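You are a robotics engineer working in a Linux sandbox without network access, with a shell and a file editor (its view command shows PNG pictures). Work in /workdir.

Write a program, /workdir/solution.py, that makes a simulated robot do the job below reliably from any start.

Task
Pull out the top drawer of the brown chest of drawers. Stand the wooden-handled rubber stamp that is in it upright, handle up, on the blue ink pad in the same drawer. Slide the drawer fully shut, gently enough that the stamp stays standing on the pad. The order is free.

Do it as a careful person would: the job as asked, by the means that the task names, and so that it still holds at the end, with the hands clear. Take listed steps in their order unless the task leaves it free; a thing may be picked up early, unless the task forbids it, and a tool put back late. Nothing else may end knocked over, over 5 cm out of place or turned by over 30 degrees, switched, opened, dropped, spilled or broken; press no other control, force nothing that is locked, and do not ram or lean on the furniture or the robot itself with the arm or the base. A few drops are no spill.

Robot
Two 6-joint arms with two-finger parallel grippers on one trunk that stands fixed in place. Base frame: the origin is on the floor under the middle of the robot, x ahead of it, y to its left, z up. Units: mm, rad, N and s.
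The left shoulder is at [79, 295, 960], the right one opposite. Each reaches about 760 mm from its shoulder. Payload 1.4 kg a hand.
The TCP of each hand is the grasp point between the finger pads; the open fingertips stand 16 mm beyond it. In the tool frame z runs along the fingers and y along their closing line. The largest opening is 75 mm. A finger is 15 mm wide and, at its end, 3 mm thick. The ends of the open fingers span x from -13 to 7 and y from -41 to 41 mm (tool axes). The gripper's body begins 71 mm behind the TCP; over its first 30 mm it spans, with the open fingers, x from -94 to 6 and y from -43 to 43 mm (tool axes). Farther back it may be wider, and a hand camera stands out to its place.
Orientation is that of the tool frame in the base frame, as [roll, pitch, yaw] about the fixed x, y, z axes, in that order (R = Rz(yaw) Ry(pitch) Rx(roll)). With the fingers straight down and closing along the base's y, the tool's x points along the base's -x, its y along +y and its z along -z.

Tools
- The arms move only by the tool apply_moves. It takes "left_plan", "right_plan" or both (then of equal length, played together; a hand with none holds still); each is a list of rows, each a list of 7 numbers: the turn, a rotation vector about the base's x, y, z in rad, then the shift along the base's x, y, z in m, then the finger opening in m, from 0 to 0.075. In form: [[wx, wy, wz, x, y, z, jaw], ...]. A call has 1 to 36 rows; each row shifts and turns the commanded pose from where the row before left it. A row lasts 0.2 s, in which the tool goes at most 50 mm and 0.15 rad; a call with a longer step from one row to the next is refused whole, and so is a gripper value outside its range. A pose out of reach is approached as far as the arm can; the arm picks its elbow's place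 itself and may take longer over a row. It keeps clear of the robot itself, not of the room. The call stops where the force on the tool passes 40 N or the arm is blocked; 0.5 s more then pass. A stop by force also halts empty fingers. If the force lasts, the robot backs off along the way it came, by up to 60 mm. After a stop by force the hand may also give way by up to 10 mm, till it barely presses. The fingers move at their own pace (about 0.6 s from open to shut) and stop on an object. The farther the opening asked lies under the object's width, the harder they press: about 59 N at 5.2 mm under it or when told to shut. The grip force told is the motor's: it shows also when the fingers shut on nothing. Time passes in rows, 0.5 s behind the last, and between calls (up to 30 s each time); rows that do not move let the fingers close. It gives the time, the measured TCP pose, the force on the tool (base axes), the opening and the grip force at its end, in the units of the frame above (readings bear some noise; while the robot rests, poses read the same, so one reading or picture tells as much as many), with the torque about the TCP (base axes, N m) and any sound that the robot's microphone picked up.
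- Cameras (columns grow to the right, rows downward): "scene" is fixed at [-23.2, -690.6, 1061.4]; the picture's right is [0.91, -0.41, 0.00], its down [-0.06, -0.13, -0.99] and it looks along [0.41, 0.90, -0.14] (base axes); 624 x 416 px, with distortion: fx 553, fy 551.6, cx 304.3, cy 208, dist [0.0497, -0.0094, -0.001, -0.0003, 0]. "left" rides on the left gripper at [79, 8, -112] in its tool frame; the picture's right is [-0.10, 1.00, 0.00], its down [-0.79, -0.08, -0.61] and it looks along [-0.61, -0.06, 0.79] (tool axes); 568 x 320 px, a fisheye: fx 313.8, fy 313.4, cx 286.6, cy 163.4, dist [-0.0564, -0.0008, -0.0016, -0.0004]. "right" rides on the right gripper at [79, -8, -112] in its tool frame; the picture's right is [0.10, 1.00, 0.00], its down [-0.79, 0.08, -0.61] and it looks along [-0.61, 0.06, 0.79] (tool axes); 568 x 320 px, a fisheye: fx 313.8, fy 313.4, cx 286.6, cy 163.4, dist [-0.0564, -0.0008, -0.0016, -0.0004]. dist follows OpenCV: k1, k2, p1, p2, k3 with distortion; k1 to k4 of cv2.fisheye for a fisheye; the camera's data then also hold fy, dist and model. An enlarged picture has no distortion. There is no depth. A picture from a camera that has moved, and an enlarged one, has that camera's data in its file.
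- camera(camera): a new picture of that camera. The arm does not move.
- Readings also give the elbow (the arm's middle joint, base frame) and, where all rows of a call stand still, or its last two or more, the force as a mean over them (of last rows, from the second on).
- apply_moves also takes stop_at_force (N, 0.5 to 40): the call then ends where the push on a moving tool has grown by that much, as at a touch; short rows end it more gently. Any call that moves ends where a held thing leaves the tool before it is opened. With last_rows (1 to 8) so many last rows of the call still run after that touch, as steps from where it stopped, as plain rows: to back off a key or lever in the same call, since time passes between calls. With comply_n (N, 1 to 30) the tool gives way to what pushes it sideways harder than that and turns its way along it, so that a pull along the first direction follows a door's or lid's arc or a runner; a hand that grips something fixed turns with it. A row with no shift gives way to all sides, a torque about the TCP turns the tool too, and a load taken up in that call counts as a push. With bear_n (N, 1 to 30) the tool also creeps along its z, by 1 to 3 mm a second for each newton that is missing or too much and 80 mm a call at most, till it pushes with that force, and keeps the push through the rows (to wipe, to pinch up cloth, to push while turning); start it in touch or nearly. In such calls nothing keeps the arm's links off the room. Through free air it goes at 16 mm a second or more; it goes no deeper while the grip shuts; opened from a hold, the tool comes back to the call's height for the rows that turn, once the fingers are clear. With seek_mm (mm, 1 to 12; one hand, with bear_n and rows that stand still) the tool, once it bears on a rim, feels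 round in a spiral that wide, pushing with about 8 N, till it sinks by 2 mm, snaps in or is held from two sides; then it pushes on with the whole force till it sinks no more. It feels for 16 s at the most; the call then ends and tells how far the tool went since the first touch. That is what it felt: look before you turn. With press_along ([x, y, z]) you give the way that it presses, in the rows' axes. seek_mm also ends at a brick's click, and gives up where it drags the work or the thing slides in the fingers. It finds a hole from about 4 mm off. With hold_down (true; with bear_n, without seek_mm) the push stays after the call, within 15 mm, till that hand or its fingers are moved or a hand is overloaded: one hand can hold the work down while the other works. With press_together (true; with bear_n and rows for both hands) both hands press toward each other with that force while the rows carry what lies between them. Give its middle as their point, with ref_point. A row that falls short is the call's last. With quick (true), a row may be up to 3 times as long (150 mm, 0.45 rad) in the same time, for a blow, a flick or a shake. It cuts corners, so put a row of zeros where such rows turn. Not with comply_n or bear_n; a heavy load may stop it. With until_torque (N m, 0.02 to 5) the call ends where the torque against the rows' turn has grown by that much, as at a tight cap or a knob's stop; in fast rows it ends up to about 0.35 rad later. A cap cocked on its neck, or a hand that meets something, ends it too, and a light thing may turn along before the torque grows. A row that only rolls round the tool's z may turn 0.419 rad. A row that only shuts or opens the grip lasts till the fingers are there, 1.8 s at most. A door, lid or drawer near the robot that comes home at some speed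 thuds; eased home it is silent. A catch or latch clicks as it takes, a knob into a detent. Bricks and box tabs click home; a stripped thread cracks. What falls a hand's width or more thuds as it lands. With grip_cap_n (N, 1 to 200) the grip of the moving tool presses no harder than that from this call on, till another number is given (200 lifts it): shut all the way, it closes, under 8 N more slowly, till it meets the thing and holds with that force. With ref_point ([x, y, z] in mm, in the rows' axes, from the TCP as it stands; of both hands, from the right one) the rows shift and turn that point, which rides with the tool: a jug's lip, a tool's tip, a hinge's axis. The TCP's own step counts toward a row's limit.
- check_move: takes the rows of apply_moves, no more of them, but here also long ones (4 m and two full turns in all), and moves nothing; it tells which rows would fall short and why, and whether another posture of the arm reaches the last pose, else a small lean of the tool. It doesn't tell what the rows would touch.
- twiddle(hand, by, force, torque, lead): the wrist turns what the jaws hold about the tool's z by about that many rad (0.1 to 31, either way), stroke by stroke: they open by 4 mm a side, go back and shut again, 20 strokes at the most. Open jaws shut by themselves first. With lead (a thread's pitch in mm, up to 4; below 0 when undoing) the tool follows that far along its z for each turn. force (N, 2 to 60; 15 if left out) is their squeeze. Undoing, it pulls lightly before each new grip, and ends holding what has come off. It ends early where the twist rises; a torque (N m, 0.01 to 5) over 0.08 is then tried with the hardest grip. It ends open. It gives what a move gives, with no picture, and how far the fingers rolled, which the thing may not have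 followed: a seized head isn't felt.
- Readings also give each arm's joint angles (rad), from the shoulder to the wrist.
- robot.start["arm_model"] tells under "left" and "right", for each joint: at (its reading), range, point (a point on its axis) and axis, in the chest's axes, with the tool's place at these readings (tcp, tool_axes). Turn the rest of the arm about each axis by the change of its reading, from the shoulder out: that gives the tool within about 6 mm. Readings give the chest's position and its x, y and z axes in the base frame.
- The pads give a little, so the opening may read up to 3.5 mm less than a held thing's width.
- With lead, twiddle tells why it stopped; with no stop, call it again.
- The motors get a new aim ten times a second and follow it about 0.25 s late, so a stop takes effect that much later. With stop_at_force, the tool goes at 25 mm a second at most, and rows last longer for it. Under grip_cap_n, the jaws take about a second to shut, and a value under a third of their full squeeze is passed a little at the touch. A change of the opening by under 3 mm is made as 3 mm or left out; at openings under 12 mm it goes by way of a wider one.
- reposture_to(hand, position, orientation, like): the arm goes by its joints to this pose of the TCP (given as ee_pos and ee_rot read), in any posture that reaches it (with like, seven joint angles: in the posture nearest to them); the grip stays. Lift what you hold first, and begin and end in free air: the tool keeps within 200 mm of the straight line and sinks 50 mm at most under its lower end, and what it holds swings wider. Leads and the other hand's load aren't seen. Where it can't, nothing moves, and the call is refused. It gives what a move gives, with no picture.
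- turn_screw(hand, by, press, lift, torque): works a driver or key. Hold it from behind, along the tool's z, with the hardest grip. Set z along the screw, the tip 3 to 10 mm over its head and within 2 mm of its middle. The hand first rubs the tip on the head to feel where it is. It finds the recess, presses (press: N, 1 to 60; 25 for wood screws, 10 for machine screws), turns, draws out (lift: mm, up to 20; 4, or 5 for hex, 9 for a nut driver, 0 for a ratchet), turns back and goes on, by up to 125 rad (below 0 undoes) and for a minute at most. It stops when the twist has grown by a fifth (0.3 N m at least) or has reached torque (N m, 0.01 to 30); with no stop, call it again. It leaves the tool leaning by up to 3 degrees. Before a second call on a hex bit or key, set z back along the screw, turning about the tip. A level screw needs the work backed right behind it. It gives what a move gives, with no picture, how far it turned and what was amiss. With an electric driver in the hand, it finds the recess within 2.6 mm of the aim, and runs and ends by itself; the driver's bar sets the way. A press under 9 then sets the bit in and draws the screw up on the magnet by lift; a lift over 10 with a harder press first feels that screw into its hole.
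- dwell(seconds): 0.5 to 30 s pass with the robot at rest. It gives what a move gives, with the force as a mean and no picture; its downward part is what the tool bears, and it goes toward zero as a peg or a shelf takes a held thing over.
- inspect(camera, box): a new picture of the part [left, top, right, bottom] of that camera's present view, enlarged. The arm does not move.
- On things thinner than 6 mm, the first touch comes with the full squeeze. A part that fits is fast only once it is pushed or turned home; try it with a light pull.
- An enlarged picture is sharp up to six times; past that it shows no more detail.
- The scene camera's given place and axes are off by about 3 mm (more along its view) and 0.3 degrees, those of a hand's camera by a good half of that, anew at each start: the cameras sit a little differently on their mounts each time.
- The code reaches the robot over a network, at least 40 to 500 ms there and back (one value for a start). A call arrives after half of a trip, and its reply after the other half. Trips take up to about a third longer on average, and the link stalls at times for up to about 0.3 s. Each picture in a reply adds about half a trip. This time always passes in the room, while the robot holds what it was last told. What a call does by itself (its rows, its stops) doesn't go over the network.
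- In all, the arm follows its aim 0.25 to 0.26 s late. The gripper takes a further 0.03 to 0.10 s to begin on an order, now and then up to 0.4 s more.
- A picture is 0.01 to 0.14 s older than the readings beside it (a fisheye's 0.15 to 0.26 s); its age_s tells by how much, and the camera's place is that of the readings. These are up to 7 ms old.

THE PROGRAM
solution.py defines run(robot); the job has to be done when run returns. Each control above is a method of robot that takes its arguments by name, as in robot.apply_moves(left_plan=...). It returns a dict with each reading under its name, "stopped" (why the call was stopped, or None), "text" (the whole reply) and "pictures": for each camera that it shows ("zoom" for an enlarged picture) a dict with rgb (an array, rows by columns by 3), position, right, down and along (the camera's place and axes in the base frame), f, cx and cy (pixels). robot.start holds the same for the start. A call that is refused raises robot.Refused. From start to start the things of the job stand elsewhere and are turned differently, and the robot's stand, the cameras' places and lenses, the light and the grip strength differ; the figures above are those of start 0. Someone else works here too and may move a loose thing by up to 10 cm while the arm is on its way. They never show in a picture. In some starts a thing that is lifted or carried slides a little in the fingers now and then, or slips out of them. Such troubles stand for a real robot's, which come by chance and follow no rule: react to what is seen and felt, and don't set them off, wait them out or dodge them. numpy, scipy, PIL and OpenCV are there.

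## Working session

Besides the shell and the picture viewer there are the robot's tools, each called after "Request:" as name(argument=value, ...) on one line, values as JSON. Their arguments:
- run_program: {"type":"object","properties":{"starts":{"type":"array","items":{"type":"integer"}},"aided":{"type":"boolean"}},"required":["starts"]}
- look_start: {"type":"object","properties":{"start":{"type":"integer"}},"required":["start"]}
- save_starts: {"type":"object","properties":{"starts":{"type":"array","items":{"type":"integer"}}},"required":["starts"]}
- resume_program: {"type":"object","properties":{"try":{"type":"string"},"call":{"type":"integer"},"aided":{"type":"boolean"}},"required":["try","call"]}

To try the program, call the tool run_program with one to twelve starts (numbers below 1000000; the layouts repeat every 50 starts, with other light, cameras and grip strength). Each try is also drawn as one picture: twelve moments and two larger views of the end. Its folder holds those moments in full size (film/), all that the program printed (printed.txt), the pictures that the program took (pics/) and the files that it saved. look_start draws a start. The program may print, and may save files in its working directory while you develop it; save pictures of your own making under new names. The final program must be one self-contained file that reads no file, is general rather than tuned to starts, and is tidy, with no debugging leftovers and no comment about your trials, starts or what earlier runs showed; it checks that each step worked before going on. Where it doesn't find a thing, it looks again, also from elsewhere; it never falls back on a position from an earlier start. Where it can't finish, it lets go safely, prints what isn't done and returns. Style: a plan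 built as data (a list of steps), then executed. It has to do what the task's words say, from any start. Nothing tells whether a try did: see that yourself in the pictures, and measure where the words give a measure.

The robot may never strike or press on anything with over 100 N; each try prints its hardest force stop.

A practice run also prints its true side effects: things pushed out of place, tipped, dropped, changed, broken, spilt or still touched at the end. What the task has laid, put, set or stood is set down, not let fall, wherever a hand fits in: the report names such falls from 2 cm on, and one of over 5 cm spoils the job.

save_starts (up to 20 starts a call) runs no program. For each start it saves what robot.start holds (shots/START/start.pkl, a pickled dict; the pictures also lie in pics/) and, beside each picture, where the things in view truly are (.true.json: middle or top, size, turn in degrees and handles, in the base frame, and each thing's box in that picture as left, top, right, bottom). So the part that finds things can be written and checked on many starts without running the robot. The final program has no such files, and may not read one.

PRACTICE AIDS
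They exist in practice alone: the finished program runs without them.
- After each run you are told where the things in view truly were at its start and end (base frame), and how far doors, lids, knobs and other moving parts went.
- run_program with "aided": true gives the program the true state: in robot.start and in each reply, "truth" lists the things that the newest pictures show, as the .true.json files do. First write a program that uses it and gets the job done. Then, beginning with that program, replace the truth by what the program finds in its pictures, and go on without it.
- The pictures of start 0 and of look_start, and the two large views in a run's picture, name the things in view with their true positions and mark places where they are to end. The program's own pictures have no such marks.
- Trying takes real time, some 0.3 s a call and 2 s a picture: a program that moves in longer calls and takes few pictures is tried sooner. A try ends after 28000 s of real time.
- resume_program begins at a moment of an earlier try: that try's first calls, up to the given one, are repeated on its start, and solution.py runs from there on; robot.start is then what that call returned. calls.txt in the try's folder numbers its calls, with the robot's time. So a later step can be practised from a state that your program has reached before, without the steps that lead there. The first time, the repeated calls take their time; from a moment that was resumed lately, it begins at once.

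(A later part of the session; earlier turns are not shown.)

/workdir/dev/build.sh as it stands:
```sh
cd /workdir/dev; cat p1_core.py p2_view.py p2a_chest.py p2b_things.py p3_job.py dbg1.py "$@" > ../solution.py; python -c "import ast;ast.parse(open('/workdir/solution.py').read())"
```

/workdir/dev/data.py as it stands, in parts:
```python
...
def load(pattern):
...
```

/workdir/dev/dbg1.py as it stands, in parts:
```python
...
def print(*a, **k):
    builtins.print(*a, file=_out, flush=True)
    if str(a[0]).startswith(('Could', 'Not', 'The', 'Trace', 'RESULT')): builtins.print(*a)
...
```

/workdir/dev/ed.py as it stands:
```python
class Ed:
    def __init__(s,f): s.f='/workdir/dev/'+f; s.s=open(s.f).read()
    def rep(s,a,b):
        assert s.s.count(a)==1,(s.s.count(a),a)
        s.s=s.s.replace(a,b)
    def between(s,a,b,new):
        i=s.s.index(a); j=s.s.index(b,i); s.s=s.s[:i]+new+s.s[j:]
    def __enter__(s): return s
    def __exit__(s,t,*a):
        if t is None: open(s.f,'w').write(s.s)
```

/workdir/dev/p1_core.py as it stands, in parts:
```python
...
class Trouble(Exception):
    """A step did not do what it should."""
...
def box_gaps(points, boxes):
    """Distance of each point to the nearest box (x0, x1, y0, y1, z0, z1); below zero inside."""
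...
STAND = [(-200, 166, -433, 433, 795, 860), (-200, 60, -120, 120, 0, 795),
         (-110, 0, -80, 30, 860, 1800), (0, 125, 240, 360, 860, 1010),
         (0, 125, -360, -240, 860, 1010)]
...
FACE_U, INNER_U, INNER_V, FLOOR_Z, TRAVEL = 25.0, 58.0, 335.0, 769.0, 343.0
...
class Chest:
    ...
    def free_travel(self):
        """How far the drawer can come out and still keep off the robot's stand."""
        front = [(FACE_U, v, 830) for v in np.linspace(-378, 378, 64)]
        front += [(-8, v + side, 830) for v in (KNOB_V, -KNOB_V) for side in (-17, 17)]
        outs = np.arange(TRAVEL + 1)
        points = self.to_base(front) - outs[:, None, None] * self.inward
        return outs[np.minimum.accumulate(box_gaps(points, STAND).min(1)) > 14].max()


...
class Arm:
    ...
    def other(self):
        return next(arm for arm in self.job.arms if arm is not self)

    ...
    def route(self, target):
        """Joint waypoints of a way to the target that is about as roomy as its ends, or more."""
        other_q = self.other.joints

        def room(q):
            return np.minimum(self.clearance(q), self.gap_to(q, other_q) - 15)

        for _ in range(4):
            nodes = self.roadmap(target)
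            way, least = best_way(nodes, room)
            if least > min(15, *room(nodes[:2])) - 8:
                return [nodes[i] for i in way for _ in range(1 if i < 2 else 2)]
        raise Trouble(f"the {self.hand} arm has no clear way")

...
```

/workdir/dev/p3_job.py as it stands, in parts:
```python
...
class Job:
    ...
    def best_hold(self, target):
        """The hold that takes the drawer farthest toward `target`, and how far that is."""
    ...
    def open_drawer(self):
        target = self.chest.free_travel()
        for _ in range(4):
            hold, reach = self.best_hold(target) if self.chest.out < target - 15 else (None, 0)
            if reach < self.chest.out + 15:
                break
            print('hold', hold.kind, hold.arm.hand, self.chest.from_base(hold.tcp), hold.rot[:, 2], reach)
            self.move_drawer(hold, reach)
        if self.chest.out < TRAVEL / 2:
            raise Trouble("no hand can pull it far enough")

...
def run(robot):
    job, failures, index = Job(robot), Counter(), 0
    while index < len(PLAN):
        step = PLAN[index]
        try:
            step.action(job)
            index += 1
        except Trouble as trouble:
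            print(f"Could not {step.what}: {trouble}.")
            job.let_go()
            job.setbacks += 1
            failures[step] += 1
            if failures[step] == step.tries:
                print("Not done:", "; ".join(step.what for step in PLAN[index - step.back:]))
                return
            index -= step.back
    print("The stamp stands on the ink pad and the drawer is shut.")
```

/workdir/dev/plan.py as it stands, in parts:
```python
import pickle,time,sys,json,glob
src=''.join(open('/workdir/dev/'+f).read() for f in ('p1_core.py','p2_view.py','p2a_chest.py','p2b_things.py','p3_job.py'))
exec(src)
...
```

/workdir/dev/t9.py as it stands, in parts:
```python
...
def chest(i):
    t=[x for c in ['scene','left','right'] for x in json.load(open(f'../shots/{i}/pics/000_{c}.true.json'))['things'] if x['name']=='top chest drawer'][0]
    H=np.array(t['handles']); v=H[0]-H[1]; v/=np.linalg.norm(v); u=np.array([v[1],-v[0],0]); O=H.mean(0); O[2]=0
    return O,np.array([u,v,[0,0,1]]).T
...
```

```bash
cd /workdir/dev; python - <<'E'
from ed import Ed
with Ed('p1_core.py') as e:
    e.rep("""        return outs[np.minimum.accumulate(box_gaps(points, STAND).min(1)) > 14].max()
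""","""        gaps = np.minimum.accumulate(box_gaps(points, STAND).min(1))
        return TRAVEL if gaps[-1] > 4 else outs[gaps > 14].max(initial=0)
""")
    e.rep("""        other_q = self.other.joints

        def room(q):""","""        if np.isnan(target).any():
            raise Trouble(f"the {self.hand} arm does not reach that far")
        other_q = self.other.joints

        def room(q):""")
with Ed('p3_job.py') as e:
    e.rep("""            hold, reach = self.best_hold(target) if self.chest.out < target - 15 else (None, 0)
            if reach < self.chest.out + 15:
                break
""","""            hold, reach = self.best_hold(target)
            if reach < self.chest.out + 20:
                break
""")
    e.rep("""        except Trouble as trouble:
            print(f"Could not""","""        except (Trouble, ValueError, IndexError, cv2.error) as trouble:
            print(f"Could not""")
E
grep -n "def open_drawer" -A 12 p3_job.py; cat plan.py t35.py; python - <<'E'
import json
L=json.load(open('/workdir/dev/layouts2.json'))
print(type(L), len(L))
k=list(L)[0] if isinstance(L,dict) else 0
print(L[k])
E
```

```text
261:    def open_drawer(self):
262-        target = self.chest.free_travel()
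263-        for _ in range(4):
264-            hold, reach = self.best_hold(target)
265-            if reach < self.chest.out + 20:
266-                break
267-            print('hold', hold.kind, hold.arm.hand, self.chest.from_base(hold.tcp), hold.rot[:, 2], reach)
268-            self.move_drawer(hold, reach)
269-        if self.chest.out < TRAVEL / 2:
270-            raise Trouble("no hand can pull it far enough")
271-
272-    def shut_drawer(self):
273-        for _ in range(4):
import pickle,time,sys,json,glob
src=''.join(open('/workdir/dev/'+f).read() for f in ('p1_core.py','p2_view.py','p2a_chest.py','p2b_things.py','p3_job.py'))
exec(src)
np.set_printoptions(precision=1,suppress=True,linewidth=170)
LAY={int(k):v for k,v in json.load(open('/workdir/dev/layouts2.json')).items() if k!='done'}
class R: pass
START=pickle.load(open('/workdir/shots/0/start.pkl','rb'))
def make(i,out=None):
    L=LAY[i]; c,s,p,t=L['chest'],L['size stamp'],L['ink pad'],L['tape measure']
    r=R(); r.start=dict(START)
    for h in SHOULDERS:
        tcp,rot,_=linkage(h,PARKED)
    job=Job(r); ch=Chest(c[0],c[1],np.radians(c[2])); job.chest=ch=replace(ch,out=out or ch.free_travel())
    for h in SHOULDERS:
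        tcp,rot,_=linkage(h,PARKED); r.start[h+'_ee_pos']=tcp; r.start[h+'_ee_rot']=Rotation.from_matrix(rot).as_euler('xyz')
    job.stamp=Pose(ch.to_base([s[0]-ch.out,s[1],835]),turn(2,np.radians(s[2]+c[2])))
    Rp=turn(2,np.radians(p[2]+c[2])); job.pad=Pose(ch.to_base([p[0]-ch.out,p[1],FLOOR_Z+PAD_HEIGHT])+Rp@[0,-36,0],Rp)
    job.tape=ch.to_base([t[0]-ch.out,t[1],805])
    return job
from plan import *
for i in sorted(LAY):
    job=make(i); ch=job.chest
    t=time.time(); print(i,int(ch.x),ch.from_base(job.stamp.place)[:2].round(),end=' ')
    try:
        m=job.best_move(); t1=time.time()
        tcp,rot=tool_for(job.stamp,m.grasp); m.arm.jaw=GRASP_JAW
        way=m.arm.route(joints_for(m.arm.hand,tcp-BACK_OFF*rot[:,2],rot)); path=m.arm.spaced(way,32,0.11)
        print('     %.1f s, route %.1f s'%(t1-t,time.time()-t1),len(way),m.arm.clearance(path).astype(int)[-14:])
    except Trouble as e: print('   ',e,round(time.time()-t))
<class 'dict'> 31
{'chest': [585.0, 0.0, 0], 'ink pad': [213, 28, -155, 0], 'tape measure': [143, -281, -70, 1], 'size stamp': [103, -146, -48, 0]}
```

```bash
cd /workdir/dev; python - <<'E'
from ed import Ed
with Ed('p3_job.py') as e:
    e.rep("""        for _ in range(4):
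            hold, reach = self.best_hold(target)
            if reach < self.chest.out + 20:
                break
""","""        while self.chest.out < target - 20:
            hold, reach = self.best_hold(target)
            if reach < self.chest.out + 20:
                break
""")
E
sh build.sh; python - <<'E'
import json
L=json.load(open('/workdir/dev/layouts2.json'))
for k in sorted((k for k in L if k!='done'), key=int): print(k, L[k])
E
```

```text
0 {'chest': [585.0, 0.0, 0], 'ink pad': [213, 28, -155, 0], 'tape measure': [143, -281, -70, 1], 'size stamp': [103, -146, -48, 0]}
1 {'chest': [635.0, -50.0, 0], 'size stamp': [89, 137, -162, 0], 'ink pad': [257, 216, 136, 0], 'tape measure': [144, -90, -70, 1]}
2 {'chest': [635.0, 0.0, 0], 'size stamp': [136, 10, -175, 0], 'ink pad': [188, 178, -28, 0], 'tape measure': [144, -219, -70, 1]}
3 {'chest': [585.0, -50.0, 0], 'tape measure': [144, -92, -70, 1], 'size stamp': [251, 99, 52, 0], 'ink pad': [257, 230, -11, 0]}
4 {'chest': [590.0, -590.0, -45], 'size stamp': [175, 18, -73, 0], 'ink pad': [344, 187, -175, 0], 'tape measure': [267, -250, -70, 1]}
5 {'chest': [590.0, -96.0, -45], 'size stamp': [353, -80, -80, 0], 'ink pad': [276, 117, 143, 0], 'tape measure': [338, -250, -70, 1]}
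6 {'chest': [585.0, -100.0, 0], 'size stamp': [148, -183, 84, 0], 'ink pad': [131, 168, 13, 0], 'tape measure': [143, -303, -70, 1]}
7 {'chest': [585.0, 0.0, 0], 'size stamp': [107, -55, 102, 0], 'ink pad': [200, 169, -70, 0], 'tape measure': [194, -250, -70, 1]}
8 {'chest': [535.0, -50.0, 0], 'size stamp': [166, 14, -133, 0], 'ink pad': [229, 163, 68, 0], 'tape measure': [143, -108, -70, 1]}
9 {'chest': [635.0, 0.0, 0], 'size stamp': [161, 68, 115, 0], 'ink pad': [171, 249, 163, 0], 'tape measure': [144, -129, -70, 1]}
10 {'chest': [585.0, -100.0, 0], 'size stamp': [261, -91, -105, 0], 'ink pad': [122, 30, -174, 0], 'tape measure': [184, -250, -70, 1]}
11 {'chest': [585.0, -50.0, 0], 'size stamp': [168, 57, 105, 0], 'ink pad': [204, 196, -19, 0], 'tape measure': [144, -99, -70, 1]}
12 {'chest': [635.0, 0.0, 0], 'size stamp': [121, 80, 169, 0], 'ink pad': [151, 212, 1, 0], 'tape measure': [144, -149, -70, 1]}
13 {'chest': [535.0, -100.0, 0], 'size stamp': [206, -39, 158, 0], 'tape measure': [268, -250, -70, 1], 'ink pad': [253, 190, 75, 0]}
14 {'chest': [535.0, 0.0, 0], 'size stamp': [233, -170, -54, 0], 'ink pad': [204, 62, 154, 0], 'tape measure': [315, -250, -70, 1]}
15 {'chest': [635.0, -50.0, 0], 'size stamp': [144, 23, 143, 0], 'ink pad': [197, 227, -64, 0], 'tape measure': [144, -138, -70, 1]}
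16 {'chest': [535.0, 0.0, 0], 'size stamp': [113, 82, 42, 0], 'ink pad': [234, 200, -92, 0], 'tape measure': [143, -137, -70, 1]}
17 {'chest': [635.0, 100.0, 0], 'size stamp': [338, -35, 106, 0], 'ink pad': [272, 155, -154, 0], 'tape measure': [264, -250, -70, 1]}
18 {'chest': [590.0, -96.0, -45], 'size stamp': [266, -83, 154, 0], 'ink pad': [303, 103, 43, 0], 'tape measure': [177, -250, -70, 1]}
19 {'chest': [585.0, -100.0, 0], 'size stamp': [193, -66, -175, 0], 'ink pad': [252, 179, 129, 0], 'tape measure': [191, -250, -70, 1]}
20 {'chest': [585.0, 0.0, 0], 'size stamp': [155, -115, 154, 0], 'ink pad': [270, 38, -110, 0], 'tape measure': [144, -302, -70, 1]}
21 {'chest': [585.0, -50.0, 0], 'size stamp': [162, -54, 132, 0], 'ink pad': [194, 196, -1, 0], 'tape measure': [144, -194, -70, 1]}
22 {'chest': [535.0, -100.0, 0], 'size stamp': [104, 69, 0, 0], 'ink pad': [251, 123, 179, 0], 'tape measure': [143, -141, -70, 1]}
23 {'chest': [635.0, -100.0, 0], 'size stamp': [218, -86, -151, 0], 'ink pad': [259, 228, -22, 0], 'tape measure': [143, -159, -70, 1]}
24 {'chest': [535.0, -100.0, 0], 'size stamp': [105, -23, 68, 0], 'ink pad': [274, 65, -12, 0], 'tape measure': [144, -283, -70, 1]}
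25 {'chest': [535.0, 0.0, 0], 'size stamp': [246, -102, -107, 0], 'ink pad': [255, 59, 71, 0], 'tape measure': [144, -214, -70, 1]}
26 {'chest': [635.0, -50.0, 0], 'size stamp': [90, 19, 95, 0], 'ink pad': [199, 210, -21, 0], 'tape measure': [143, -65, -70, 1]}
27 {'chest': [585.0, 0.0, 0], 'size stamp': [253, -131, 88, 0], 'ink pad': [252, 149, -152, 0], 'tape measure': [221, -250, -70, 1]}
28 {'chest': [585.0, -100.0, 0], 'size stamp': [126, 169, 32, 0], 'ink pad': [140, 276, -90, 0], 'tape measure': [143, -54, -70, 1]}
29 {'chest': [585.0, -50.0, 0], 'size stamp': [217, -59, 151, 0], 'ink pad': [191, 174, -38, 0], 'tape measure': [235, -250, -70, 1]}
```

Request:
run_program(starts=[67,50,59,73,78,52,53,57], aided=true)

```text
start 67: the program ran to its end; ended at 250 s after 105 calls; force stops 0; side effects: none; picture: runs/024_start67/film.png
truly, at the start (base frame, mm): top chest drawer middle [805.0, 100.0, 810.0], slid to 0.0 (shut 0.0, open 343.0); heel strap middle [700.0, 290.0, 1015.0], turned to 0.0 degrees (shut 0.0, open 150.0); heel strap middle [700.0, 380.0, 1015.0], turned to 0.0 degrees (shut 0.0, open 150.0); left finished sandal middle [751.0, 291.0, 991.0], turned 0.0 degrees; right finished sandal middle [751.0, 379.0, 991.0], turned 0.0 degrees
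truly, at the end (base frame, mm): top chest drawer middle [805.0, 100.0, 810.0], slid to -0.0 (shut 0.0, open 343.0); size stamp middle [911.0, 294.0, 822.0], turned -172.0 degrees; ink pad middle [908.0, 256.0, 777.0], turned -154.0 degrees
truly, parts that move: top chest drawer slides from 0 (shut) to 343 (open) mm: 0 at the start, 0 to 343 on the way, -0 at the end; heel strap turns from 0 (shut) to 150 (open) degrees: 0 at the start, 0 to 0 on the way, 0 at the end; heel strap turns from 0 (shut) to 150 (open) degrees: 0 at the start, 0 to 0 on the way, 0 at the end; second chest drawer slides from 0 (shut) to 343 (open) mm: 0 at the start, 0 to 0 on the way, 0 at the end; heel strap turns from 0 (shut) to 150 (open) degrees: 0 at the start, 0 to 0 on the way, 0 at the end
RESULT [-16.4   4.    0.1] -3.0397766457586073
The stamp stands on the ink pad and the drawer is shut.

start 50: the program ran to its end; ended at 262 s after 108 calls; force stops 0; side effects: none; picture: runs/024_start50/film.png
truly, at the start (base frame, mm): top chest drawer middle [755.0, 0.0, 810.0], slid to 0.0 (shut 0.0, open 343.0); heel strap middle [650.0, 190.0, 1015.0], turned to 0.0 degrees (shut 0.0, open 150.0); heel strap middle [650.0, 280.0, 1015.0], turned to 0.0 degrees (shut 0.0, open 150.0); left finished sandal middle [700.0, 191.0, 991.0], turned 0.0 degrees; right finished sandal middle [700.0, 279.0, 991.0], turned 0.0 degrees; marker pen middle [680.0, -270.0, 959.0], turned -80.0 degrees; index card middle [720.0, -80.0, 951.0], turned -90.0 degrees
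truly, at the end (base frame, mm): top chest drawer middle [755.0, 0.0, 810.0], slid to -0.0 (shut 0.0, open 343.0); size stamp middle [779.0, 61.0, 822.0], turned -136.0 degrees; ink pad middle [798.0, 28.0, 777.0], turned -155.0 degrees; heel strap middle [650.0, 280.0, 1015.0], turned to 0.0 degrees (shut 0.0, open 150.0); heel strap middle [650.0, 190.0, 1015.0], turned to 0.0 degrees (shut 0.0, open 150.0)
truly, parts that move: top chest drawer slides from 0 (shut) to 343 (open) mm: 0 at the start, 0 to 343 on the way, -0 at the end; heel strap turns from 0 (shut) to 150 (open) degrees: 0 at the start, 0 to 0 on the way, 0 at the end; heel strap turns from 0 (shut) to 150 (open) degrees: 0 at the start, 0 to 0 on the way, 0 at the end; second chest drawer slides from 0 (shut) to 343 (open) mm: 0 at the start, 0 to 0 on the way, 0 at the end; heel strap turns from 0 (shut) to 150 (open) degrees: 0 at the start, 0 to 0 on the way, 0 at the end
RESULT [-2.   0.4  3.2] -9.21828060177669
The stamp stands on the ink pad and the drawer is shut.

start 59: the program ran to its end; ended at 324 s after 121 calls; force stops 1, the hardest at 40 N; side effects: none; picture: runs/024_start59/film.png
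truly, at the start (base frame, mm): top chest drawer middle [805.0, 0.0, 810.0], slid to 0.0 (shut 0.0, open 343.0); heel strap middle [700.0, 280.0, 1015.0], turned to 0.0 degrees (shut 0.0, open 150.0); heel strap middle [700.0, 190.0, 1015.0], turned to 0.0 degrees (shut 0.0, open 150.0)
truly, at the end (base frame, mm): top chest drawer middle [805.0, 0.0, 810.0], slid to -0.0 (shut 0.0, open 343.0); size stamp middle [814.0, 287.0, 822.0], turned -16.0 degrees; ink pad middle [805.0, 249.0, 777.0], turned 163.0 degrees
truly, parts that move: top chest drawer slides from 0 (shut) to 343 (open) mm: 0 at the start, 0 to 343 on the way, -0 at the end; heel strap turns from 0 (shut) to 150 (open) degrees: 0 at the start, 0 to 0 on the way, 0 at the end; heel strap turns from 0 (shut) to 150 (open) degrees: 0 at the start, 0 to 0 on the way, 0 at the end; second chest drawer slides from 0 (shut) to 343 (open) mm: 0 at the start, 0 to 0 on the way, 0 at the end; heel strap turns from 0 (shut) to 150 (open) degrees: 0 at the start, 0 to 0 on the way, 0 at the end
RESULT [-2.9  2.4 -4.1] -16.313355040391556
Could not slide the drawer shut: the left arm was stopped (stopped in row 3 (left hand): the force on the tool passed its limit at 40 N (the readings are from after the stop); the commanded pose is now the measured one).
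The stamp stands on the ink pad and the drawer is shut.

start 73: the program ran to its end; ended at 266 s after 103 calls; force stops 0; side effects: none; picture: runs/024_start73/film.png
truly, at the start (base frame, mm): top chest drawer middle [805.0, -100.0, 810.0], slid to 0.0 (shut 0.0, open 343.0); heel strap middle [700.0, 180.0, 1015.0], turned to 0.0 degrees (shut 0.0, open 150.0); heel strap middle [700.0, 90.0, 1015.0], turned to 0.0 degrees (shut 0.0, open 150.0); right finished sandal middle [750.0, 179.0, 991.0], turned 0.0 degrees; left finished sandal middle [750.0, 91.0, 991.0], turned 0.0 degrees
truly, at the end (base frame, mm): top chest drawer middle [805.0, -100.0, 810.0], slid to -0.0 (shut 0.0, open 343.0); size stamp middle [899.0, 103.0, 822.0], turned 168.0 degrees; ink pad middle [900.0, 131.0, 777.0], turned -21.0 degrees
truly, parts that move: top chest drawer slides from 0 (shut) to 343 (open) mm: 0 at the start, 0 to 343 on the way, -0 at the end; heel strap turns from 0 (shut) to 150 (open) degrees: 0 at the start, 0 to 0 on the way, 0 at the end; heel strap turns from 0 (shut) to 150 (open) degrees: 0 at the start, 0 to 0 on the way, 0 at the end; heel strap turns from 0 (shut) to 150 (open) degrees: 0 at the start, 0 to 0 on the way, 0 at the end; second chest drawer slides from 0 (shut) to 343 (open) mm: 0 at the start, 0 to 0 on the way, 0 at the end; kitchen scale tare button slides from 0 (shut) to 2 (open) mm: -0 at the start, -0 to -0 on the way, -0 at the end
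Could not pull out the top drawer: the right arm was stopped (stopped in row 4 (right hand): the arm was blocked (hand on something outside); the commanded pose is now the measured one).
RESULT [ 9.9 10.   1.4] -4.6605161204631855
The stamp stands on the ink pad and the drawer is shut.

start 78: the program ran to its end; ended at 405 s after 199 calls; force stops 0; side effects: ink pad was pushed out of place; picture: runs/024_start78/film.png
truly, at the start (base frame, mm): top chest drawer middle [755.0, -100.0, 810.0], slid to 0.0 (shut 0.0, open 343.0); heel strap middle [650.0, 180.0, 1015.0], turned to 0.0 degrees (shut 0.0, open 150.0); heel strap middle [650.0, 90.0, 1015.0], turned to 0.0 degrees (shut 0.0, open 150.0); right finished sandal middle [701.0, 179.0, 991.0], turned 0.0 degrees; left finished sandal middle [701.0, 91.0, 991.0], turned 0.0 degrees
truly, at the end (base frame, mm): top chest drawer middle [755.0, -100.0, 810.0], slid to -0.0 (shut 0.0, open 343.0); size stamp middle [741.0, 83.0, 822.0], turned 115.0 degrees; ink pad middle [777.0, 96.0, 777.0], turned -53.0 degrees; heel strap middle [650.0, 180.0, 1015.0], turned to 0.0 degrees (shut 0.0, open 150.0)
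truly, parts that move: top chest drawer slides from 0 (shut) to 343 (open) mm: 0 at the start, 0 to 343 on the way, -0 at the end; heel strap turns from 0 (shut) to 150 (open) degrees: 0 at the start, 0 to 0 on the way, 0 at the end; heel strap turns from 0 (shut) to 150 (open) degrees: 0 at the start, 0 to 0 on the way, 0 at the end; heel strap turns from 0 (shut) to 150 (open) degrees: 0 at the start, 0 to 0 on the way, 0 at the end; second chest drawer slides from 0 (shut) to 343 (open) mm: 0 at the start, 0 to 0 on the way, 0 at the end; kitchen scale tare button slides from 0 (shut) to 2 (open) mm: -0 at the start, -0 to -0 on the way, -0 at the end
Could not see that the stamp stands on the felt: the stamp had to be set down on the way.
Could not stand the stamp on the pad: the left arm does not reach that far.
Could not stand the stamp on the pad: the left arm was stopped (stopped in row 4 (left hand): the held thing left the tool; the commanded pose is now the measured one).
RESULT [ 3.1  0.1 -5.7] -14.200908131843153
The stamp stands on the ink pad and the drawer is shut.

start 52: the program ran to its end; ended at 259 s after 110 calls; force stops 0; side effects: none; picture: runs/024_start52/film.png
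truly, at the start (base frame, mm): top chest drawer middle [805.0, 0.0, 810.0], slid to 0.0 (shut 0.0, open 343.0); heel strap middle [700.0, 280.0, 1015.0], turned to 0.0 degrees (shut 0.0, open 150.0); heel strap middle [700.0, 190.0, 1015.0], turned to 0.0 degrees (shut 0.0, open 150.0)
truly, at the end (base frame, mm): top chest drawer middle [805.0, 0.0, 810.0], slid to -0.0 (shut 0.0, open 343.0); size stamp middle [807.0, 146.0, 822.0], turned 151.0 degrees; ink pad middle [823.0, 178.0, 777.0], turned -28.0 degrees
truly, parts that move: top chest drawer slides from 0 (shut) to 343 (open) mm: 0 at the start, 0 to 343 on the way, -0 at the end; heel strap turns from 0 (shut) to 150 (open) degrees: 0 at the start, 0 to 0 on the way, 0 at the end; heel strap turns from 0 (shut) to 150 (open) degrees: 0 at the start, 0 to 0 on the way, 0 at the end; second chest drawer slides from 0 (shut) to 343 (open) mm: 0 at the start, 0 to 0 on the way, 0 at the end; kitchen scale tare button slides from 0 (shut) to 2 (open) mm: -0 at the start, -0 to -0 on the way, -0 at the end; heel strap turns from 0 (shut) to 150 (open) degrees: 0 at the start, 0 to 0 on the way, 0 at the end
RESULT [-1.   0.4  1.8] -18.22950262268529
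The stamp stands on the ink pad and the drawer is shut.

start 53: the program ran to its end; ended at 301 s after 125 calls; force stops 0; side effects: none; picture: runs/024_start53/film.png
truly, at the start (base frame, mm): top chest drawer middle [755.0, -50.0, 810.0], slid to 0.0 (shut 0.0, open 343.0); heel strap middle [650.0, 230.0, 1015.0], turned to 0.0 degrees (shut 0.0, open 150.0); heel strap middle [650.0, 140.0, 1015.0], turned to 0.0 degrees (shut 0.0, open 150.0); right finished sandal middle [701.0, 229.0, 991.0], turned 0.0 degrees; index card middle [720.0, -130.0, 951.0], turned -90.0 degrees; left finished sandal middle [701.0, 141.0, 991.0], turned 0.0 degrees; marker pen middle [680.0, -320.0, 959.0], turned -80.0 degrees
truly, at the end (base frame, mm): top chest drawer middle [755.0, -50.0, 810.0], slid to -0.0 (shut 0.0, open 343.0); size stamp middle [837.0, 147.0, 822.0], turned 171.0 degrees; ink pad middle [843.0, 179.0, 777.0], turned -11.0 degrees; heel strap middle [650.0, 230.0, 1015.0], turned to 0.0 degrees (shut 0.0, open 150.0)
truly, parts that move: top chest drawer slides from 0 (shut) to 343 (open) mm: 0 at the start, 0 to 343 on the way, -0 at the end; heel strap turns from 0 (shut) to 150 (open) degrees: 0 at the start, 0 to 0 on the way, 0 at the end; heel strap turns from 0 (shut) to 150 (open) degrees: 0 at the start, 0 to 0 on the way, 0 at the end; heel strap turns from 0 (shut) to 150 (open) degrees: 0 at the start, 0 to 0 on the way, 0 at the end; second chest drawer slides from 0 (shut) to 343 (open) mm: 0 at the start, 0 to 0 on the way, 0 at the end
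RESULT [0.1 4.2 4.1] -13.664577765440391
The stamp stands on the ink pad and the drawer is shut.

start 57: the program ran to its end; ended at 267 s after 112 calls; force stops 0; side effects: none; picture: runs/024_start57/film.png
truly, at the start (base frame, mm): top chest drawer middle [755.0, 0.0, 810.0], slid to 0.0 (shut 0.0, open 343.0); heel strap middle [650.0, 280.0, 1015.0], turned to 0.0 degrees (shut 0.0, open 150.0); heel strap middle [650.0, 190.0, 1015.0], turned to 0.0 degrees (shut 0.0, open 150.0); right finished sandal middle [701.0, 279.0, 991.0], turned 0.0 degrees; left finished sandal middle [701.0, 191.0, 991.0], turned 0.0 degrees
truly, at the end (base frame, mm): top chest drawer middle [755.0, 0.0, 810.0], slid to -0.0 (shut 0.0, open 343.0); size stamp middle [751.0, 155.0, 822.0], turned 110.0 degrees; ink pad middle [785.0, 169.0, 777.0], turned -70.0 degrees; heel strap middle [650.0, 280.0, 1015.0], turned to 0.0 degrees (shut 0.0, open 150.0); heel strap middle [650.0, 190.0, 1015.0], turned to 0.0 degrees (shut 0.0, open 150.0)
truly, parts that move: top chest drawer slides from 0 (shut) to 343 (open) mm: 0 at the start, 0 to 343 on the way, -0 at the end; heel strap turns from 0 (shut) to 150 (open) degrees: 0 at the start, 0 to 0 on the way, 0 at the end; heel strap turns from 0 (shut) to 150 (open) degrees: 0 at the start, 0 to 0 on the way, 0 at the end; second chest drawer slides from 0 (shut) to 343 (open) mm: 0 at the start, 0 to 0 on the way, 0 at the end; heel strap turns from 0 (shut) to 150 (open) degrees: 0 at the start, 0 to 0 on the way, 0 at the end
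RESULT [ 0.2 -3.2 -6.3] -15.55412844338121
The stamp stands on the ink pad and the drawer is shut.
```

```bash
cd /workdir; grep -v '^  ' runs/024_start78/out.txt | cut -c1-220; cd dev; cat t38.py
```

```text
STEP find the chest of drawers
STATE [ 580.8 -101.8   -1.     0. ] False
STEP pull out the top drawer
hold knob right [  2. 201. 829.] [ 1.  -0.  -0.3] 185.79166666666666
hold rim left [ 41.5 200.  892. ] [-0.  -0.3 -0.9] 343.0
STATE [ 580.8 -101.8   -1.   343. ] False
STEP find the stamp and the ink pad
close ink pad {'stamp': np.float64(0.67), 'ink pad': np.float64(0.92)}
close stamp {'stamp': np.float64(0.92), 'ink pad': np.float64(0.53)}
STATE [ 580.8 -101.8   -1.   343. ] (array([-218.4,  173.7,  835. ]), 30) (array([-252.5,  267.6,  782.5]), 88) [-210.4  -23.5  805. ]
STEP pick up the stamp
move left pad_goals merit 10 room 13 z [-0.  0. -1.] [ 0. -0. -1.] lean 0.0 [-252.5  267.6  848.5] 0
see_stamp 0.96 0.99 [ 2.8 -0.3 -0.2]
see_stamp 0.92 0.94 [ 3.3 -2.6  0.1]
see_stamp 0.92 0.95 [ 0.  -0.8 -0.2]
held 0.95 0.87 [-1.8  0.1  1.2] [0.2 4.1 0.1]
STATE [ 580.8 -101.8   -1.   343. ] (array([-212.5,  170.8,  867.8]), 30) (array([-246.3,  263.9,  782.5]), 88) [-210.4  -23.5  805. ]
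STEP stand the stamp on the pad
move left pad_goals merit 15 room 17 z [-0.  0. -1.] [ 0.1  0.  -1. ] lean 0.0 [-246.3  263.9  848.5] 0
peek 0.6666666666666666 0.0 8 14
held 0.91 0.87 [-0.5  0.1  0.7] [-0.2  0.2 -0.3]
see_pad 0.98 0.47 [ 7.  17.7 -0.6]
move left floor_goals merit 20 room 10 z [ 0.  0. -1.] [ 0.1 -0.  -1. ] lean 0.0 [-168.  150.  835.] 0
held 0.97 0.93 [-0.3 -0.2  0.5] [0.  0.3 0.2]
STATE [ 580.8 -101.8   -1.   343. ] (array([-168.,  150.,  835.]), 87) (array([-239.6,  281.7,  782.5]), 87) [-210.4  -23.5  805. ]
STEP see that the stamp stands on the felt
Could not see that the stamp stands on the felt: the stamp had to be set down on the way.
STEP find the stamp and the ink pad
close stamp {'stamp': np.float64(0.92)}
close ink pad {'stamp': np.float64(0.93), 'ink pad': np.float64(0.94)}
STATE [ 580.8 -101.8   -1.   343. ] (array([-166.9,  152.3,  835. ]), 87) (array([-250.2,  277.9,  782.5]), 87) [-196.2   11.2  805. ]
STEP pick up the stamp
move left pad_goals merit 6 room 6 z [-0.  0. -1.] [ 0. -0. -1.] lean 0.0 [-250.2  277.9  848.5] 0
see_stamp 0.95 1.0 [-1.3 -2.8 -2.2]
see_stamp 0.95 1.0 [ 2.1 -3.3  0.9]
see_stamp 0.95 1.0 [0.3 0.1 0.1]
held 0.95 0.92 [-2.   0.3  1.4] [-0.7  4.  -0. ]
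STATE [ 580.8 -101.8   -1.   343. ] (array([-165.9,  147.1,  866.2]), 86) (array([-250.2,  277.9,  782.5]), 87) [-196.2   11.2  805. ]
STEP stand the stamp on the pad
move left pad_goals merit 3 room 3 z [-0.  0. -1.] [ 0.1 -0.  -1. ] lean -0.01 [-250.2  277.9  848.5] 0
peek 0.6666666666666666 0.3333333333333333 10 14
held 0.97 0.9 [-0.2 -0.3  0.3] [-0.3  0.3 -0.6]
see_pad 0.99 0.36 [ 7.9  2.7 -0.2]
move left pad_goals merit -4 room 3 z [ 0. -0. -1.] [ 0.1 -0.  -1. ] lean -0.01 [-242.3  280.7  848.5] -10
held 0.86 0.76 [ 25.    1.6 -26.9] [ 2.8 -5.1  1.9]
see_pad 0.98 0.07 [-0.5  1.8 -0.6]
move left floor_goals merit 15 room 11 z [ 0. -0. -1.] [-0.  0. -1.] lean 0.04 [-168.  150.  835.] 45
held 0.89 0.84 [-2.9 -0.3  3.7] [ 1.4 -9.3  0. ]
Could not stand the stamp on the pad: the left arm does not reach that far.
STEP find the stamp and the ink pad
close ink pad {'stamp': np.float64(0.95), 'ink pad': np.float64(0.91)}
close stamp {'stamp': np.float64(0.93), 'ink pad': np.float64(0.85)}
STATE [ 580.8 -101.8   -1.   343. ] (array([-161.4,  152.6,  848.5]), 133) (array([-182.9,  163.5,  782.5]), 127) [-190.   -65.4  805. ]
STEP pick up the stamp
move left pad_goals merit 33 room 30 z [-0.1 -0.3 -0.9] [-0.1 -0.3 -0.9] lean 0.0 [-182.9  163.5  848.5] 0
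see_stamp 0.9 1.0 [-3.8 -0.1  0.1]
see_stamp 0.94 1.0 [ 1.6 -4.8 -1. ]
see_stamp 0.94 1.0 [-0.  -0.4  1.3]
held 0.95 0.7 [ 0.8  0.3 -0.9] [ 0.  -1.3 -4.7]
STATE [ 580.8 -101.8   -1.   343. ] (array([-165.7,  148. ,  870.2]), 135) (array([-185.1,  158.1,  782.5]), 127) [-190.   -65.4  805. ]
STEP stand the stamp on the pad
move left pad_goals merit 30 room 30 z [-0.1 -0.3 -0.9] [-0.1 -0.3 -0.9] lean -0.02 [-185.1  158.1  848.5] 0
peek 1.0 1.0 2 3
move left pad_goals merit 30 room 30 z [-0.1 -0.3 -0.9] [-0.1 -0.3 -0.9] lean -0.02 [-185.1  158.1  848.5] 0
Could not stand the stamp on the pad: the left arm was stopped (stopped in row 4 (left hand): the held thing left the tool; the commanded pose is now the measured one).
STEP find the stamp and the ink pad
close ink pad {'stamp': np.float64(0.92), 'ink pad': np.float64(0.79)}
close stamp {'stamp': np.float64(0.88), 'ink pad': np.float64(0.31)}
STATE [ 580.8 -101.8   -1.   343. ] (array([-181.8,  174.3,  848.5]), -48) (array([-183.1,  182.9,  782.5]), 124) [-195.8  -11.8  805. ]
STEP pick up the stamp
move left pad_goals merit 35 room 30 z [-0.  0. -1.] [ 0. -0. -1.] lean 0.0 [-183.1  182.9  848.5] 0
see_stamp 0.92 1.0 [ 0.5  4.6 -2.1]
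see_stamp 0.91 0.98 [ 3.3 -0.8  2.8]
see_stamp 0.9 0.99 [-0.1  0.5  0.5]
held 0.95 0.82 [ 0.2  0.4 -1.2] [-2.8 -4.9 -1.5]
STATE [ 580.8 -101.8   -1.   343. ] (array([-179. ,  180.2,  869.7]), -48) (array([-179.5,  187.3,  782.5]), 124) [-195.8  -11.8  805. ]
STEP stand the stamp on the pad
move left pad_goals merit 21 room 28 z [-0.  0. -1.] [-0.   0.1 -1. ] lean -0.05 [-179.5  187.3  848.5] -10
peek 1.0 1.0 5 6
move left pad_goals merit 21 room 28 z [-0.  0. -1.] [-0.   0.1 -1. ] lean -0.05 [-179.5  187.3  848.5] -10
held 0.95 0.86 [-1.5 -0.2  1.3] [-0.2  0.6 -0.2]
see_pad 0.85 0.41 [-0.2 -9.2 -3.2]
STATE [ 580.8 -101.8   -1.   343. ] (array([-179.6,  178. ,  848.5]), -65) (array([-179.6,  178. ,  782.5]), 124) [-195.8  -11.8  805. ]
STEP see that the stamp stands on the felt
check 0.84 1.0 1.4 [-9.6  7.2 -5.7] [-1.2  2.1]
see_pad 0.88 0.46 [ 3.2 -5.  -7.5]
RESULT [ 3.1  0.1 -5.7] -14.200908131843153
STATE [ 580.8 -101.8   -1.   343. ] (array([-179.6,  178. ,  848.5]), -65) (array([-179.6,  178. ,  782.5]), 124) [-195.8  -11.8  805. ]
STEP slide the drawer shut
hold rim right [ 41.5 -40.  892. ] [ 0.   0.3 -0.9] 128.625
hold face right [  9. 120. 830.] [ 1.  -0.  -0.3] 0.0
STATE [ 580.8 -101.8   -1.     0. ] False
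STEP take the hands clear
STATE [ 580.8 -101.8   -1.     0. ] False
The stamp stands on the ink pad and the drawer is shut.
import pickle,glob,re,numpy as np,json,os,sys
for f in sorted(glob.glob(f'/workdir/runs/{sys.argv[1]}/log.pkl')):
    L=pickle.load(open(f,'rb')); last={}
    for i,e in enumerate(L):
        r=e[1]
        T={t['name']:t for t in r.get('truth',[])}
        if 'top chest drawer' in T and len(T['top chest drawer'].get('handles',[]))==2:
            D=T['top chest drawer']; H=np.array(D['handles']); v=H[0]-H[1]; v/=np.linalg.norm(v); u=np.array([v[1],-v[0],0]); O=H.mean(0)
            for n in('size stamp','ink pad','tape measure'):
              if n in T:
                d=np.array(T[n]['centre'])-O; p=np.array([d@u,d@v,T[n]['centre'][2]])
                held=len(e)>2 and e[2].get('held')
                if n in last and np.linalg.norm(p-last[n][0])>6 and not (n=='size stamp' and (held or last[n][1])): print(f.split('/')[-2],i+1,n,last[n][0].round(),p.round(),e[0][:50])
                last[n]=p,held
```

```bash
cd /workdir; grep -n 'camera' runs/024_start78/out.txt | cut -c1-260
```

```text
4:  3 camera locate_chest/action/run/run/<module> [('top ches', 0.0, '')]
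5:  4 camera locate_chest/action/run/run/<module> [('top ches', 0.0, '')]
6:  5 camera locate_chest/action/run/run/<module> [('top ches', 0.0, '')]
11:  7 camera picture/knob_offset/take_drawer/move_drawer/open_drawer [('top ches', 0.0, '')]
42:  35 camera picture/look/survey/action/run [('top ches', 343.0, ''), ('size sta', [368.0, 69.0, 808.0], 0), ('ink pad', [382.0, 176.0, 777.0], 0)]
44:  37 camera picture/look/survey/action/run [('top ches', 343.0, ''), ('size sta', [368.0, 69.0, 808.0], 0), ('ink pad', [382.0, 176.0, 777.0], 0)]
47:  40 camera picture/look/look_closely/survey/action [('top ches', 343.0, ''), ('size sta', [368.0, 69.0, 808.0], 0), ('ink pad', [382.0, 176.0, 777.0], 0)]
50:  42 camera picture/look/look_closely/survey/action [('top ches', 343.0, ''), ('size sta', [368.0, 69.0, 808.0], 0), ('ink pad', [382.0, 176.0, 777.0], 0)]
56:  44 camera picture/look/see_stamp/take_stamp/action [('top ches', 343.0, ''), ('size sta', [368.0, 69.0, 808.0], 0), ('ink pad', [382.0, 176.0, 777.0], 0)]
60:  47 camera picture/look/see_stamp/take_stamp/action [('top ches', 343.0, ''), ('size sta', [368.0, 69.0, 808.0], 0), ('ink pad', [382.0, 176.0, 777.0], 0)]
63:  49 camera picture/look/see_stamp/take_stamp/action [('top ches', 343.0, ''), ('size sta', [368.0, 69.0, 808.0], 0), ('ink pad', [382.0, 176.0, 777.0], 0)]
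67:  52 camera picture/look/see_held_stamp/take_stamp/action [('top ches', 343.0, ''), ('size sta', [367.0, 69.0, 842.0], 0), ('ink pad', [382.0, 176.0, 777.0], 0)]
74:  54 camera picture/look/see_held_stamp/peek_at_pad/put_stamp [('top ches', 343.0, ''), ('size sta', [347.0, 126.0, 846.0], 2), ('ink pad', [382.0, 176.0, 777.0], 0)]
79:  56 camera picture/look/see_held_stamp/put_stamp/action [('top ches', 343.0, ''), ('size sta', [413.0, 47.0, 849.0], 3), ('ink pad', [382.0, 176.0, 777.0], 0)]
103:  75 camera picture/look/survey/action/run [('top ches', 343.0, ''), ('size sta', [415.0, 45.0, 808.0], 0), ('ink pad', [382.0, 176.0, 777.0], 0)]
105:  77 camera picture/look/survey/action/run [('top ches', 343.0, ''), ('size sta', [415.0, 45.0, 808.0], 0), ('ink pad', [382.0, 176.0, 777.0], 0)]
107:  79 camera picture/look/look_closely/survey/action [('top ches', 343.0, ''), ('size sta', [415.0, 45.0, 808.0], 0), ('ink pad', [382.0, 176.0, 777.0], 0)]
111:  82 camera picture/look/survey/action/run [('top ches', 343.0, ''), ('size sta', [415.0, 45.0, 808.0], 0), ('ink pad', [382.0, 176.0, 777.0], 0)]
114:  85 camera picture/look/look_closely/survey/action [('top ches', 343.0, ''), ('size sta', [415.0, 45.0, 808.0], 0), ('ink pad', [382.0, 176.0, 777.0], 0)]
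120:  87 camera picture/look/see_stamp/take_stamp/action [('top ches', 343.0, ''), ('size sta', [415.0, 45.0, 808.0], 0), ('ink pad', [382.0, 176.0, 777.0], 0)]
124:  90 camera picture/look/see_stamp/take_stamp/action [('top ches', 343.0, ''), ('size sta', [415.0, 45.0, 808.0], 0), ('ink pad', [382.0, 176.0, 777.0], 0)]
127:  92 camera picture/look/see_stamp/take_stamp/action [('top ches', 343.0, ''), ('size sta', [415.0, 45.0, 808.0], 0), ('ink pad', [382.0, 176.0, 777.0], 0)]
131:  95 camera picture/look/see_held_stamp/take_stamp/action [('top ches', 343.0, ''), ('size sta', [413.0, 45.0, 841.0], 1), ('ink pad', [382.0, 176.0, 777.0], 0)]
138:  97 camera picture/look/see_held_stamp/peek_at_pad/put_stamp [('top ches', 343.0, ''), ('size sta', [349.0, 146.0, 847.0], 3), ('ink pad', [382.0, 176.0, 777.0], 0)]
143:  99 camera picture/look/see_held_stamp/put_stamp/action [('top ches', 343.0, ''), ('size sta', [339.0, 179.0, 848.0], 4), ('ink pad', [382.0, 176.0, 777.0], 0)]
148:  101 camera picture/look/see_held_stamp/put_stamp/action [('top ches', 343.0, ''), ('size sta', [434.0, 58.0, 823.0], 2), ('ink pad', [434.0, 86.0, 777.0], 0)]
161:  111 camera picture/look/survey/action/run [('top ches', 343.0, ''), ('size sta', [422.0, 50.0, 822.0], 0), ('ink pad', [433.0, 85.0, 777.0], 0)]
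164:  114 camera picture/look/survey/action/run [('top ches', 343.0, ''), ('size sta', [422.0, 50.0, 822.0], 0), ('ink pad', [433.0, 85.0, 777.0], 0)]
167:  117 camera picture/look/look_closely/survey/action [('top ches', 343.0, ''), ('size sta', [422.0, 50.0, 822.0], 0), ('ink pad', [433.0, 85.0, 777.0], 0)]
170:  119 camera picture/look/look_closely/survey/action [('top ches', 343.0, ''), ('size sta', [422.0, 50.0, 822.0], 0), ('ink pad', [433.0, 85.0, 777.0], 0)]
176:  121 camera picture/look/see_stamp/take_stamp/action [('top ches', 343.0, ''), ('size sta', [422.0, 50.0, 822.0], 0), ('ink pad', [433.0, 85.0, 777.0], 0)]
180:  124 camera picture/look/see_stamp/take_stamp/action [('top ches', 343.0, ''), ('size sta', [422.0, 50.0, 822.0], 0), ('ink pad', [433.0, 85.0, 777.0], 0)]
183:  126 camera picture/look/see_stamp/take_stamp/action [('top ches', 343.0, ''), ('size sta', [422.0, 50.0, 822.0], 0), ('ink pad', [433.0, 85.0, 777.0], 0)]
187:  129 camera picture/look/see_held_stamp/take_stamp/action [('top ches', 343.0, ''), ('size sta', [419.0, 52.0, 842.0], 2), ('ink pad', [432.0, 86.0, 777.0], 0)]
203:  137 camera picture/look/survey/action/run [('top ches', 343.0, ''), ('size sta', [402.0, 76.0, 822.0], 0), ('ink pad', [434.0, 96.0, 777.0], 0)]
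206:  140 camera picture/look/survey/action/run [('top ches', 343.0, ''), ('size sta', [402.0, 76.0, 822.0], 0), ('ink pad', [434.0, 96.0, 777.0], 0)]
208:  142 camera picture/look/look_closely/survey/action [('top ches', 343.0, ''), ('size sta', [402.0, 76.0, 822.0], 0), ('ink pad', [434.0, 96.0, 777.0], 0)]
211:  144 camera picture/look/look_closely/survey/action [('top ches', 343.0, ''), ('size sta', [402.0, 76.0, 822.0], 0), ('ink pad', [434.0, 96.0, 777.0], 0)]
217:  146 camera picture/look/see_stamp/take_stamp/action [('top ches', 343.0, ''), ('size sta', [402.0, 76.0, 822.0], 0), ('ink pad', [434.0, 96.0, 777.0], 0)]
221:  149 camera picture/look/see_stamp/take_stamp/action [('top ches', 343.0, ''), ('size sta', [402.0, 76.0, 822.0], 0), ('ink pad', [434.0, 96.0, 777.0], 0)]
224:  151 camera picture/look/see_stamp/take_stamp/action [('top ches', 343.0, ''), ('size sta', [402.0, 76.0, 822.0], 0), ('ink pad', [434.0, 96.0, 777.0], 0)]
228:  154 camera picture/look/see_held_stamp/take_stamp/action [('top ches', 343.0, ''), ('size sta', [401.0, 76.0, 841.0], 0), ('ink pad', [434.0, 96.0, 777.0], 0)]
236:  156 camera picture/look/see_held_stamp/put_stamp/action [('top ches', 343.0, ''), ('size sta', [401.0, 87.0, 844.0], 6), ('ink pad', [434.0, 96.0, 777.0], 0)]
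252:  168 camera picture/look/look_closely/check_stamp/action [('top ches', 343.0, ''), ('size sta', [398.0, 83.0, 822.0], 0), ('ink pad', [434.0, 96.0, 777.0], 0)]
```

```bash
cd /workdir; sed -n 128,160p runs/024_start78/out.txt | cut -c1-240; ls runs/024_start78/pics | head -50; cat dev/lib.py | head -60; cat dev/data.py | head -60
```

```text
see_stamp 0.95 1.0 [0.3 0.1 0.1]
  93 t=199 l grip/take_stamp/action n=2 at [414.3  48.9 836.4] off [-0.4  0.4  0.6] F [-4.   3.7 -0.1] w 28.6  
  94 t=201 l trace/glide/take_stamp n=8 at [412.8  49.8 869.7] off [-1.5  0.9 -4.7] F [-0.6  0.8 -2.8] w 28.5  
  95 camera picture/look/see_held_stamp/take_stamp/action [('top ches', 343.0, ''), ('size sta', [413.0, 45.0, 841.0], 1), ('ink pad', [382.0, 176.0, 777.0], 0)]
held 0.95 0.92 [-2.   0.3  1.4] [-0.7  4.  -0. ]
STATE [ 580.8 -101.8   -1.   343. ] (array([-165.9,  147.1,  866.2]), 86) (array([-250.2,  277.9,  782.5]), 87) [-196.2   11.2  805. ]
STEP stand the stamp on the pad
move left pad_goals merit 3 room 3 z [-0.  0. -1.] [ 0.1 -0.  -1. ] lean -0.01 [-250.2  277.9  848.5] 0
peek 0.6666666666666666 0.3333333333333333 10 14
  96 t=205 l trace/peek_at_pad/put_stamp n=12 at [348.1 151.7 873.9] off [-1.5  0.1 -2.3] F [ 3.5 -2.2 -1. ] w 28.5  
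  97 camera picture/look/see_held_stamp/peek_at_pad/put_stamp [('top ches', 343.0, ''), ('size sta', [349.0, 146.0, 847.0], 3), ('ink pad', [382.0, 176.0, 777.0], 0)]
held 0.97 0.9 [-0.2 -0.3  0.3] [-0.3  0.3 -0.6]
see_pad 0.99 0.36 [ 7.9  2.7 -0.2]
move left pad_goals merit -4 room 3 z [ 0. -0. -1.] [ 0.1 -0.  -1. ] lean -0.01 [-242.3  280.7  848.5] -10
  98 t=208 l trace/put_stamp/action n=5 at [337.3 185.2 874.4] off [-1.7 -0.9 -1.9] F [ 2.8 -2.6 -0.8] w 28.5  
  99 camera picture/look/see_held_stamp/put_stamp/action [('top ches', 343.0, ''), ('size sta', [339.0, 179.0, 848.0], 4), ('ink pad', [382.0, 176.0, 777.0], 0)]
held 0.86 0.76 [ 25.    1.6 -26.9] [ 2.8 -5.1  1.9]
see_pad 0.98 0.07 [-0.5  1.8 -0.6]
move left floor_goals merit 15 room 11 z [ 0. -0. -1.] [-0.  0. -1.] lean 0.04 [-168.  150.  835.] 45
  100 t=214 l trace/put_stamp/action n=17 at [432.4  58.9 850.4] off [-1.2  0.8  1. ] F [-4.8  3.3 -0.7] w 28.6  
  101 camera picture/look/see_held_stamp/put_stamp/action [('top ches', 343.0, ''), ('size sta', [434.0, 58.0, 823.0], 2), ('ink pad', [434.0, 86.0, 777.0], 0)]
held 0.89 0.84 [-2.9 -0.3  3.7] [ 1.4 -9.3  0. ]
  102 t=216 l trace/glide/put_stamp n=4 at [430.8  55.9 854.7] off [ 3.2 -0.5  4. ] F [-3.5  1.7  0.7] w 28.5  
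  103 t=217 l settle/put_stamp/action n=2 at [429.4  54.5 854.9] off [ 1.8 -1.9  4.2] F [ 3.3 -0.8  3.4] w 28.5  
  104 t=218 l settle/put_stamp/action n=2 at [429.9  55.8 854.5] off [ 2.3 -0.6  3.8] F [0.8 0.  4.1] w 28.5  
  105 t=219 l settle/put_stamp/action n=2 at [429.1  55.4 854.3] off [ 1.5 -1.   3.6] F [ 2.9 -1.8  5.9] w 28.5  
  106 t=220 l trace/glide/set_down n=4 at [430.2  54.9 854. ] off [ 2.6 -1.5  8.3] F [-3.4  2.1  4. ] w 28.5  
  107 t=221 l relax/put_stamp/action n=2 at [430.5  54.8 854.9] off [ 2.9 -1.6  9.2] F [ 0.2 -0.1  0.3] w 28.5  
  108 t=222 l grip/release/put_stamp n=2 at [430.5  55.1 854.9] off [ 0.   0.3 -0. ] F [-0.5  1.5 -0.5] w 65.5  
Could not stand the stamp on the pad: the left arm does not reach that far.
  109 t=228 l trace/park/withdraw n=23 at [ 226.4  302.6 1069.1] off [0.8 2.6 0.5] F [-0.1  2.1  0.9] w 65.5  
STEP find the stamp and the ink pad
  110 t=232 l trace/travel/face n=9 at [ 406.1  229.4 1022. ] off [-1.2 -0.3 -0.4] F [-5.5  1.8 -2.8] w 74.5  
000_left.json
000_left.png
000_right.json
000_right.png
000_scene.json
000_scene.png
004_scene.json
004_scene.png
005_left.json
005_left.png
006_right.json
006_right.png
009_right.json
009_right.png
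047_right.json
047_right.png
050_right.json
050_right.png
054_left.json
054_left.png
057_left.json
057_left.png
059_left.json
059_left.png
063_left.json
063_left.png
065_left.json
065_left.png
069_left.json
069_left.png
071_left.json
071_left.png
074_left.json
074_left.png
096_left.json
096_left.png
098_left.json
098_left.png
101_left.json
101_left.png
104_right.json
104_right.png
108_left.json
108_left.png
111_left.json
111_left.png
114_left.json
114_left.png
116_left.json
116_left.png
import pickle,sys,glob,json,time
src=''.join(open('/workdir/dev/'+f).read() for f in ('p1_core.py','p2_view.py','p2a_chest.py','p2b_things.py'))
exec(src)
from PIL import Image
np.set_printoptions(precision=2,suppress=True,linewidth=170)
def pose(r,h): return np.array(r[h+'_ee_pos']),Rotation.from_euler('xyz',r[h+'_ee_rot']).as_matrix()
from lib import *
def load(pattern):
    out=[]
    for f in sorted(glob.glob(f'/workdir/runs/{pattern}/log.pkl')):
        L=pickle.load(open(f,'rb'))
        for i,e in enumerate(L):
            tag,r=e[:2]
            if 'left_ee_pos' in r: m=r
            for h,p in r.get('pictures',{}).items():
                if h in SHOULDERS and len(e)>2 and e[2]['chest'] and 'look' in tag.split('/')[:2]:
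                    tr={t['name']:t for t in r.get('truth',[])}
                    out.append(dict(id=f.split('/')[-2].replace('start','')+f':{i+1}',view=HandView(p,*pose(m,h),m[h+'_grip_width']),chest=Chest(*e[2]['chest']),truth=tr,jaw=m[h+'_grip_width'],hand=h,tag=tag,e=e[2]))
    return out
def sheet(ims,nc,name='m',labels=None,flip=True,scale=1):
    h,w=ims[0].shape[:2]; h,w=int(h*scale),int(w*scale); W=np.zeros((h*((len(ims)+nc-1)//nc),w*nc,3),np.uint8)
    for j,im in enumerate(ims):
        if im.ndim==2: im=np.dstack([im]*3)
        im=cv2.resize(np.ascontiguousarray(im[::-1,::-1] if flip else im),(w,h),interpolation=cv2.INTER_AREA if scale<1 else cv2.INTER_LINEAR)
        if labels: cv2.putText(im,labels[j],(3,12),0,0.42,(255,0,0),1)
        W[(j//nc)*h:(j//nc+1)*h,(j%nc)*w:(j%nc+1)*w]=im
    Image.fromarray(W).save(f'/workdir/pics/{name}.png')
```

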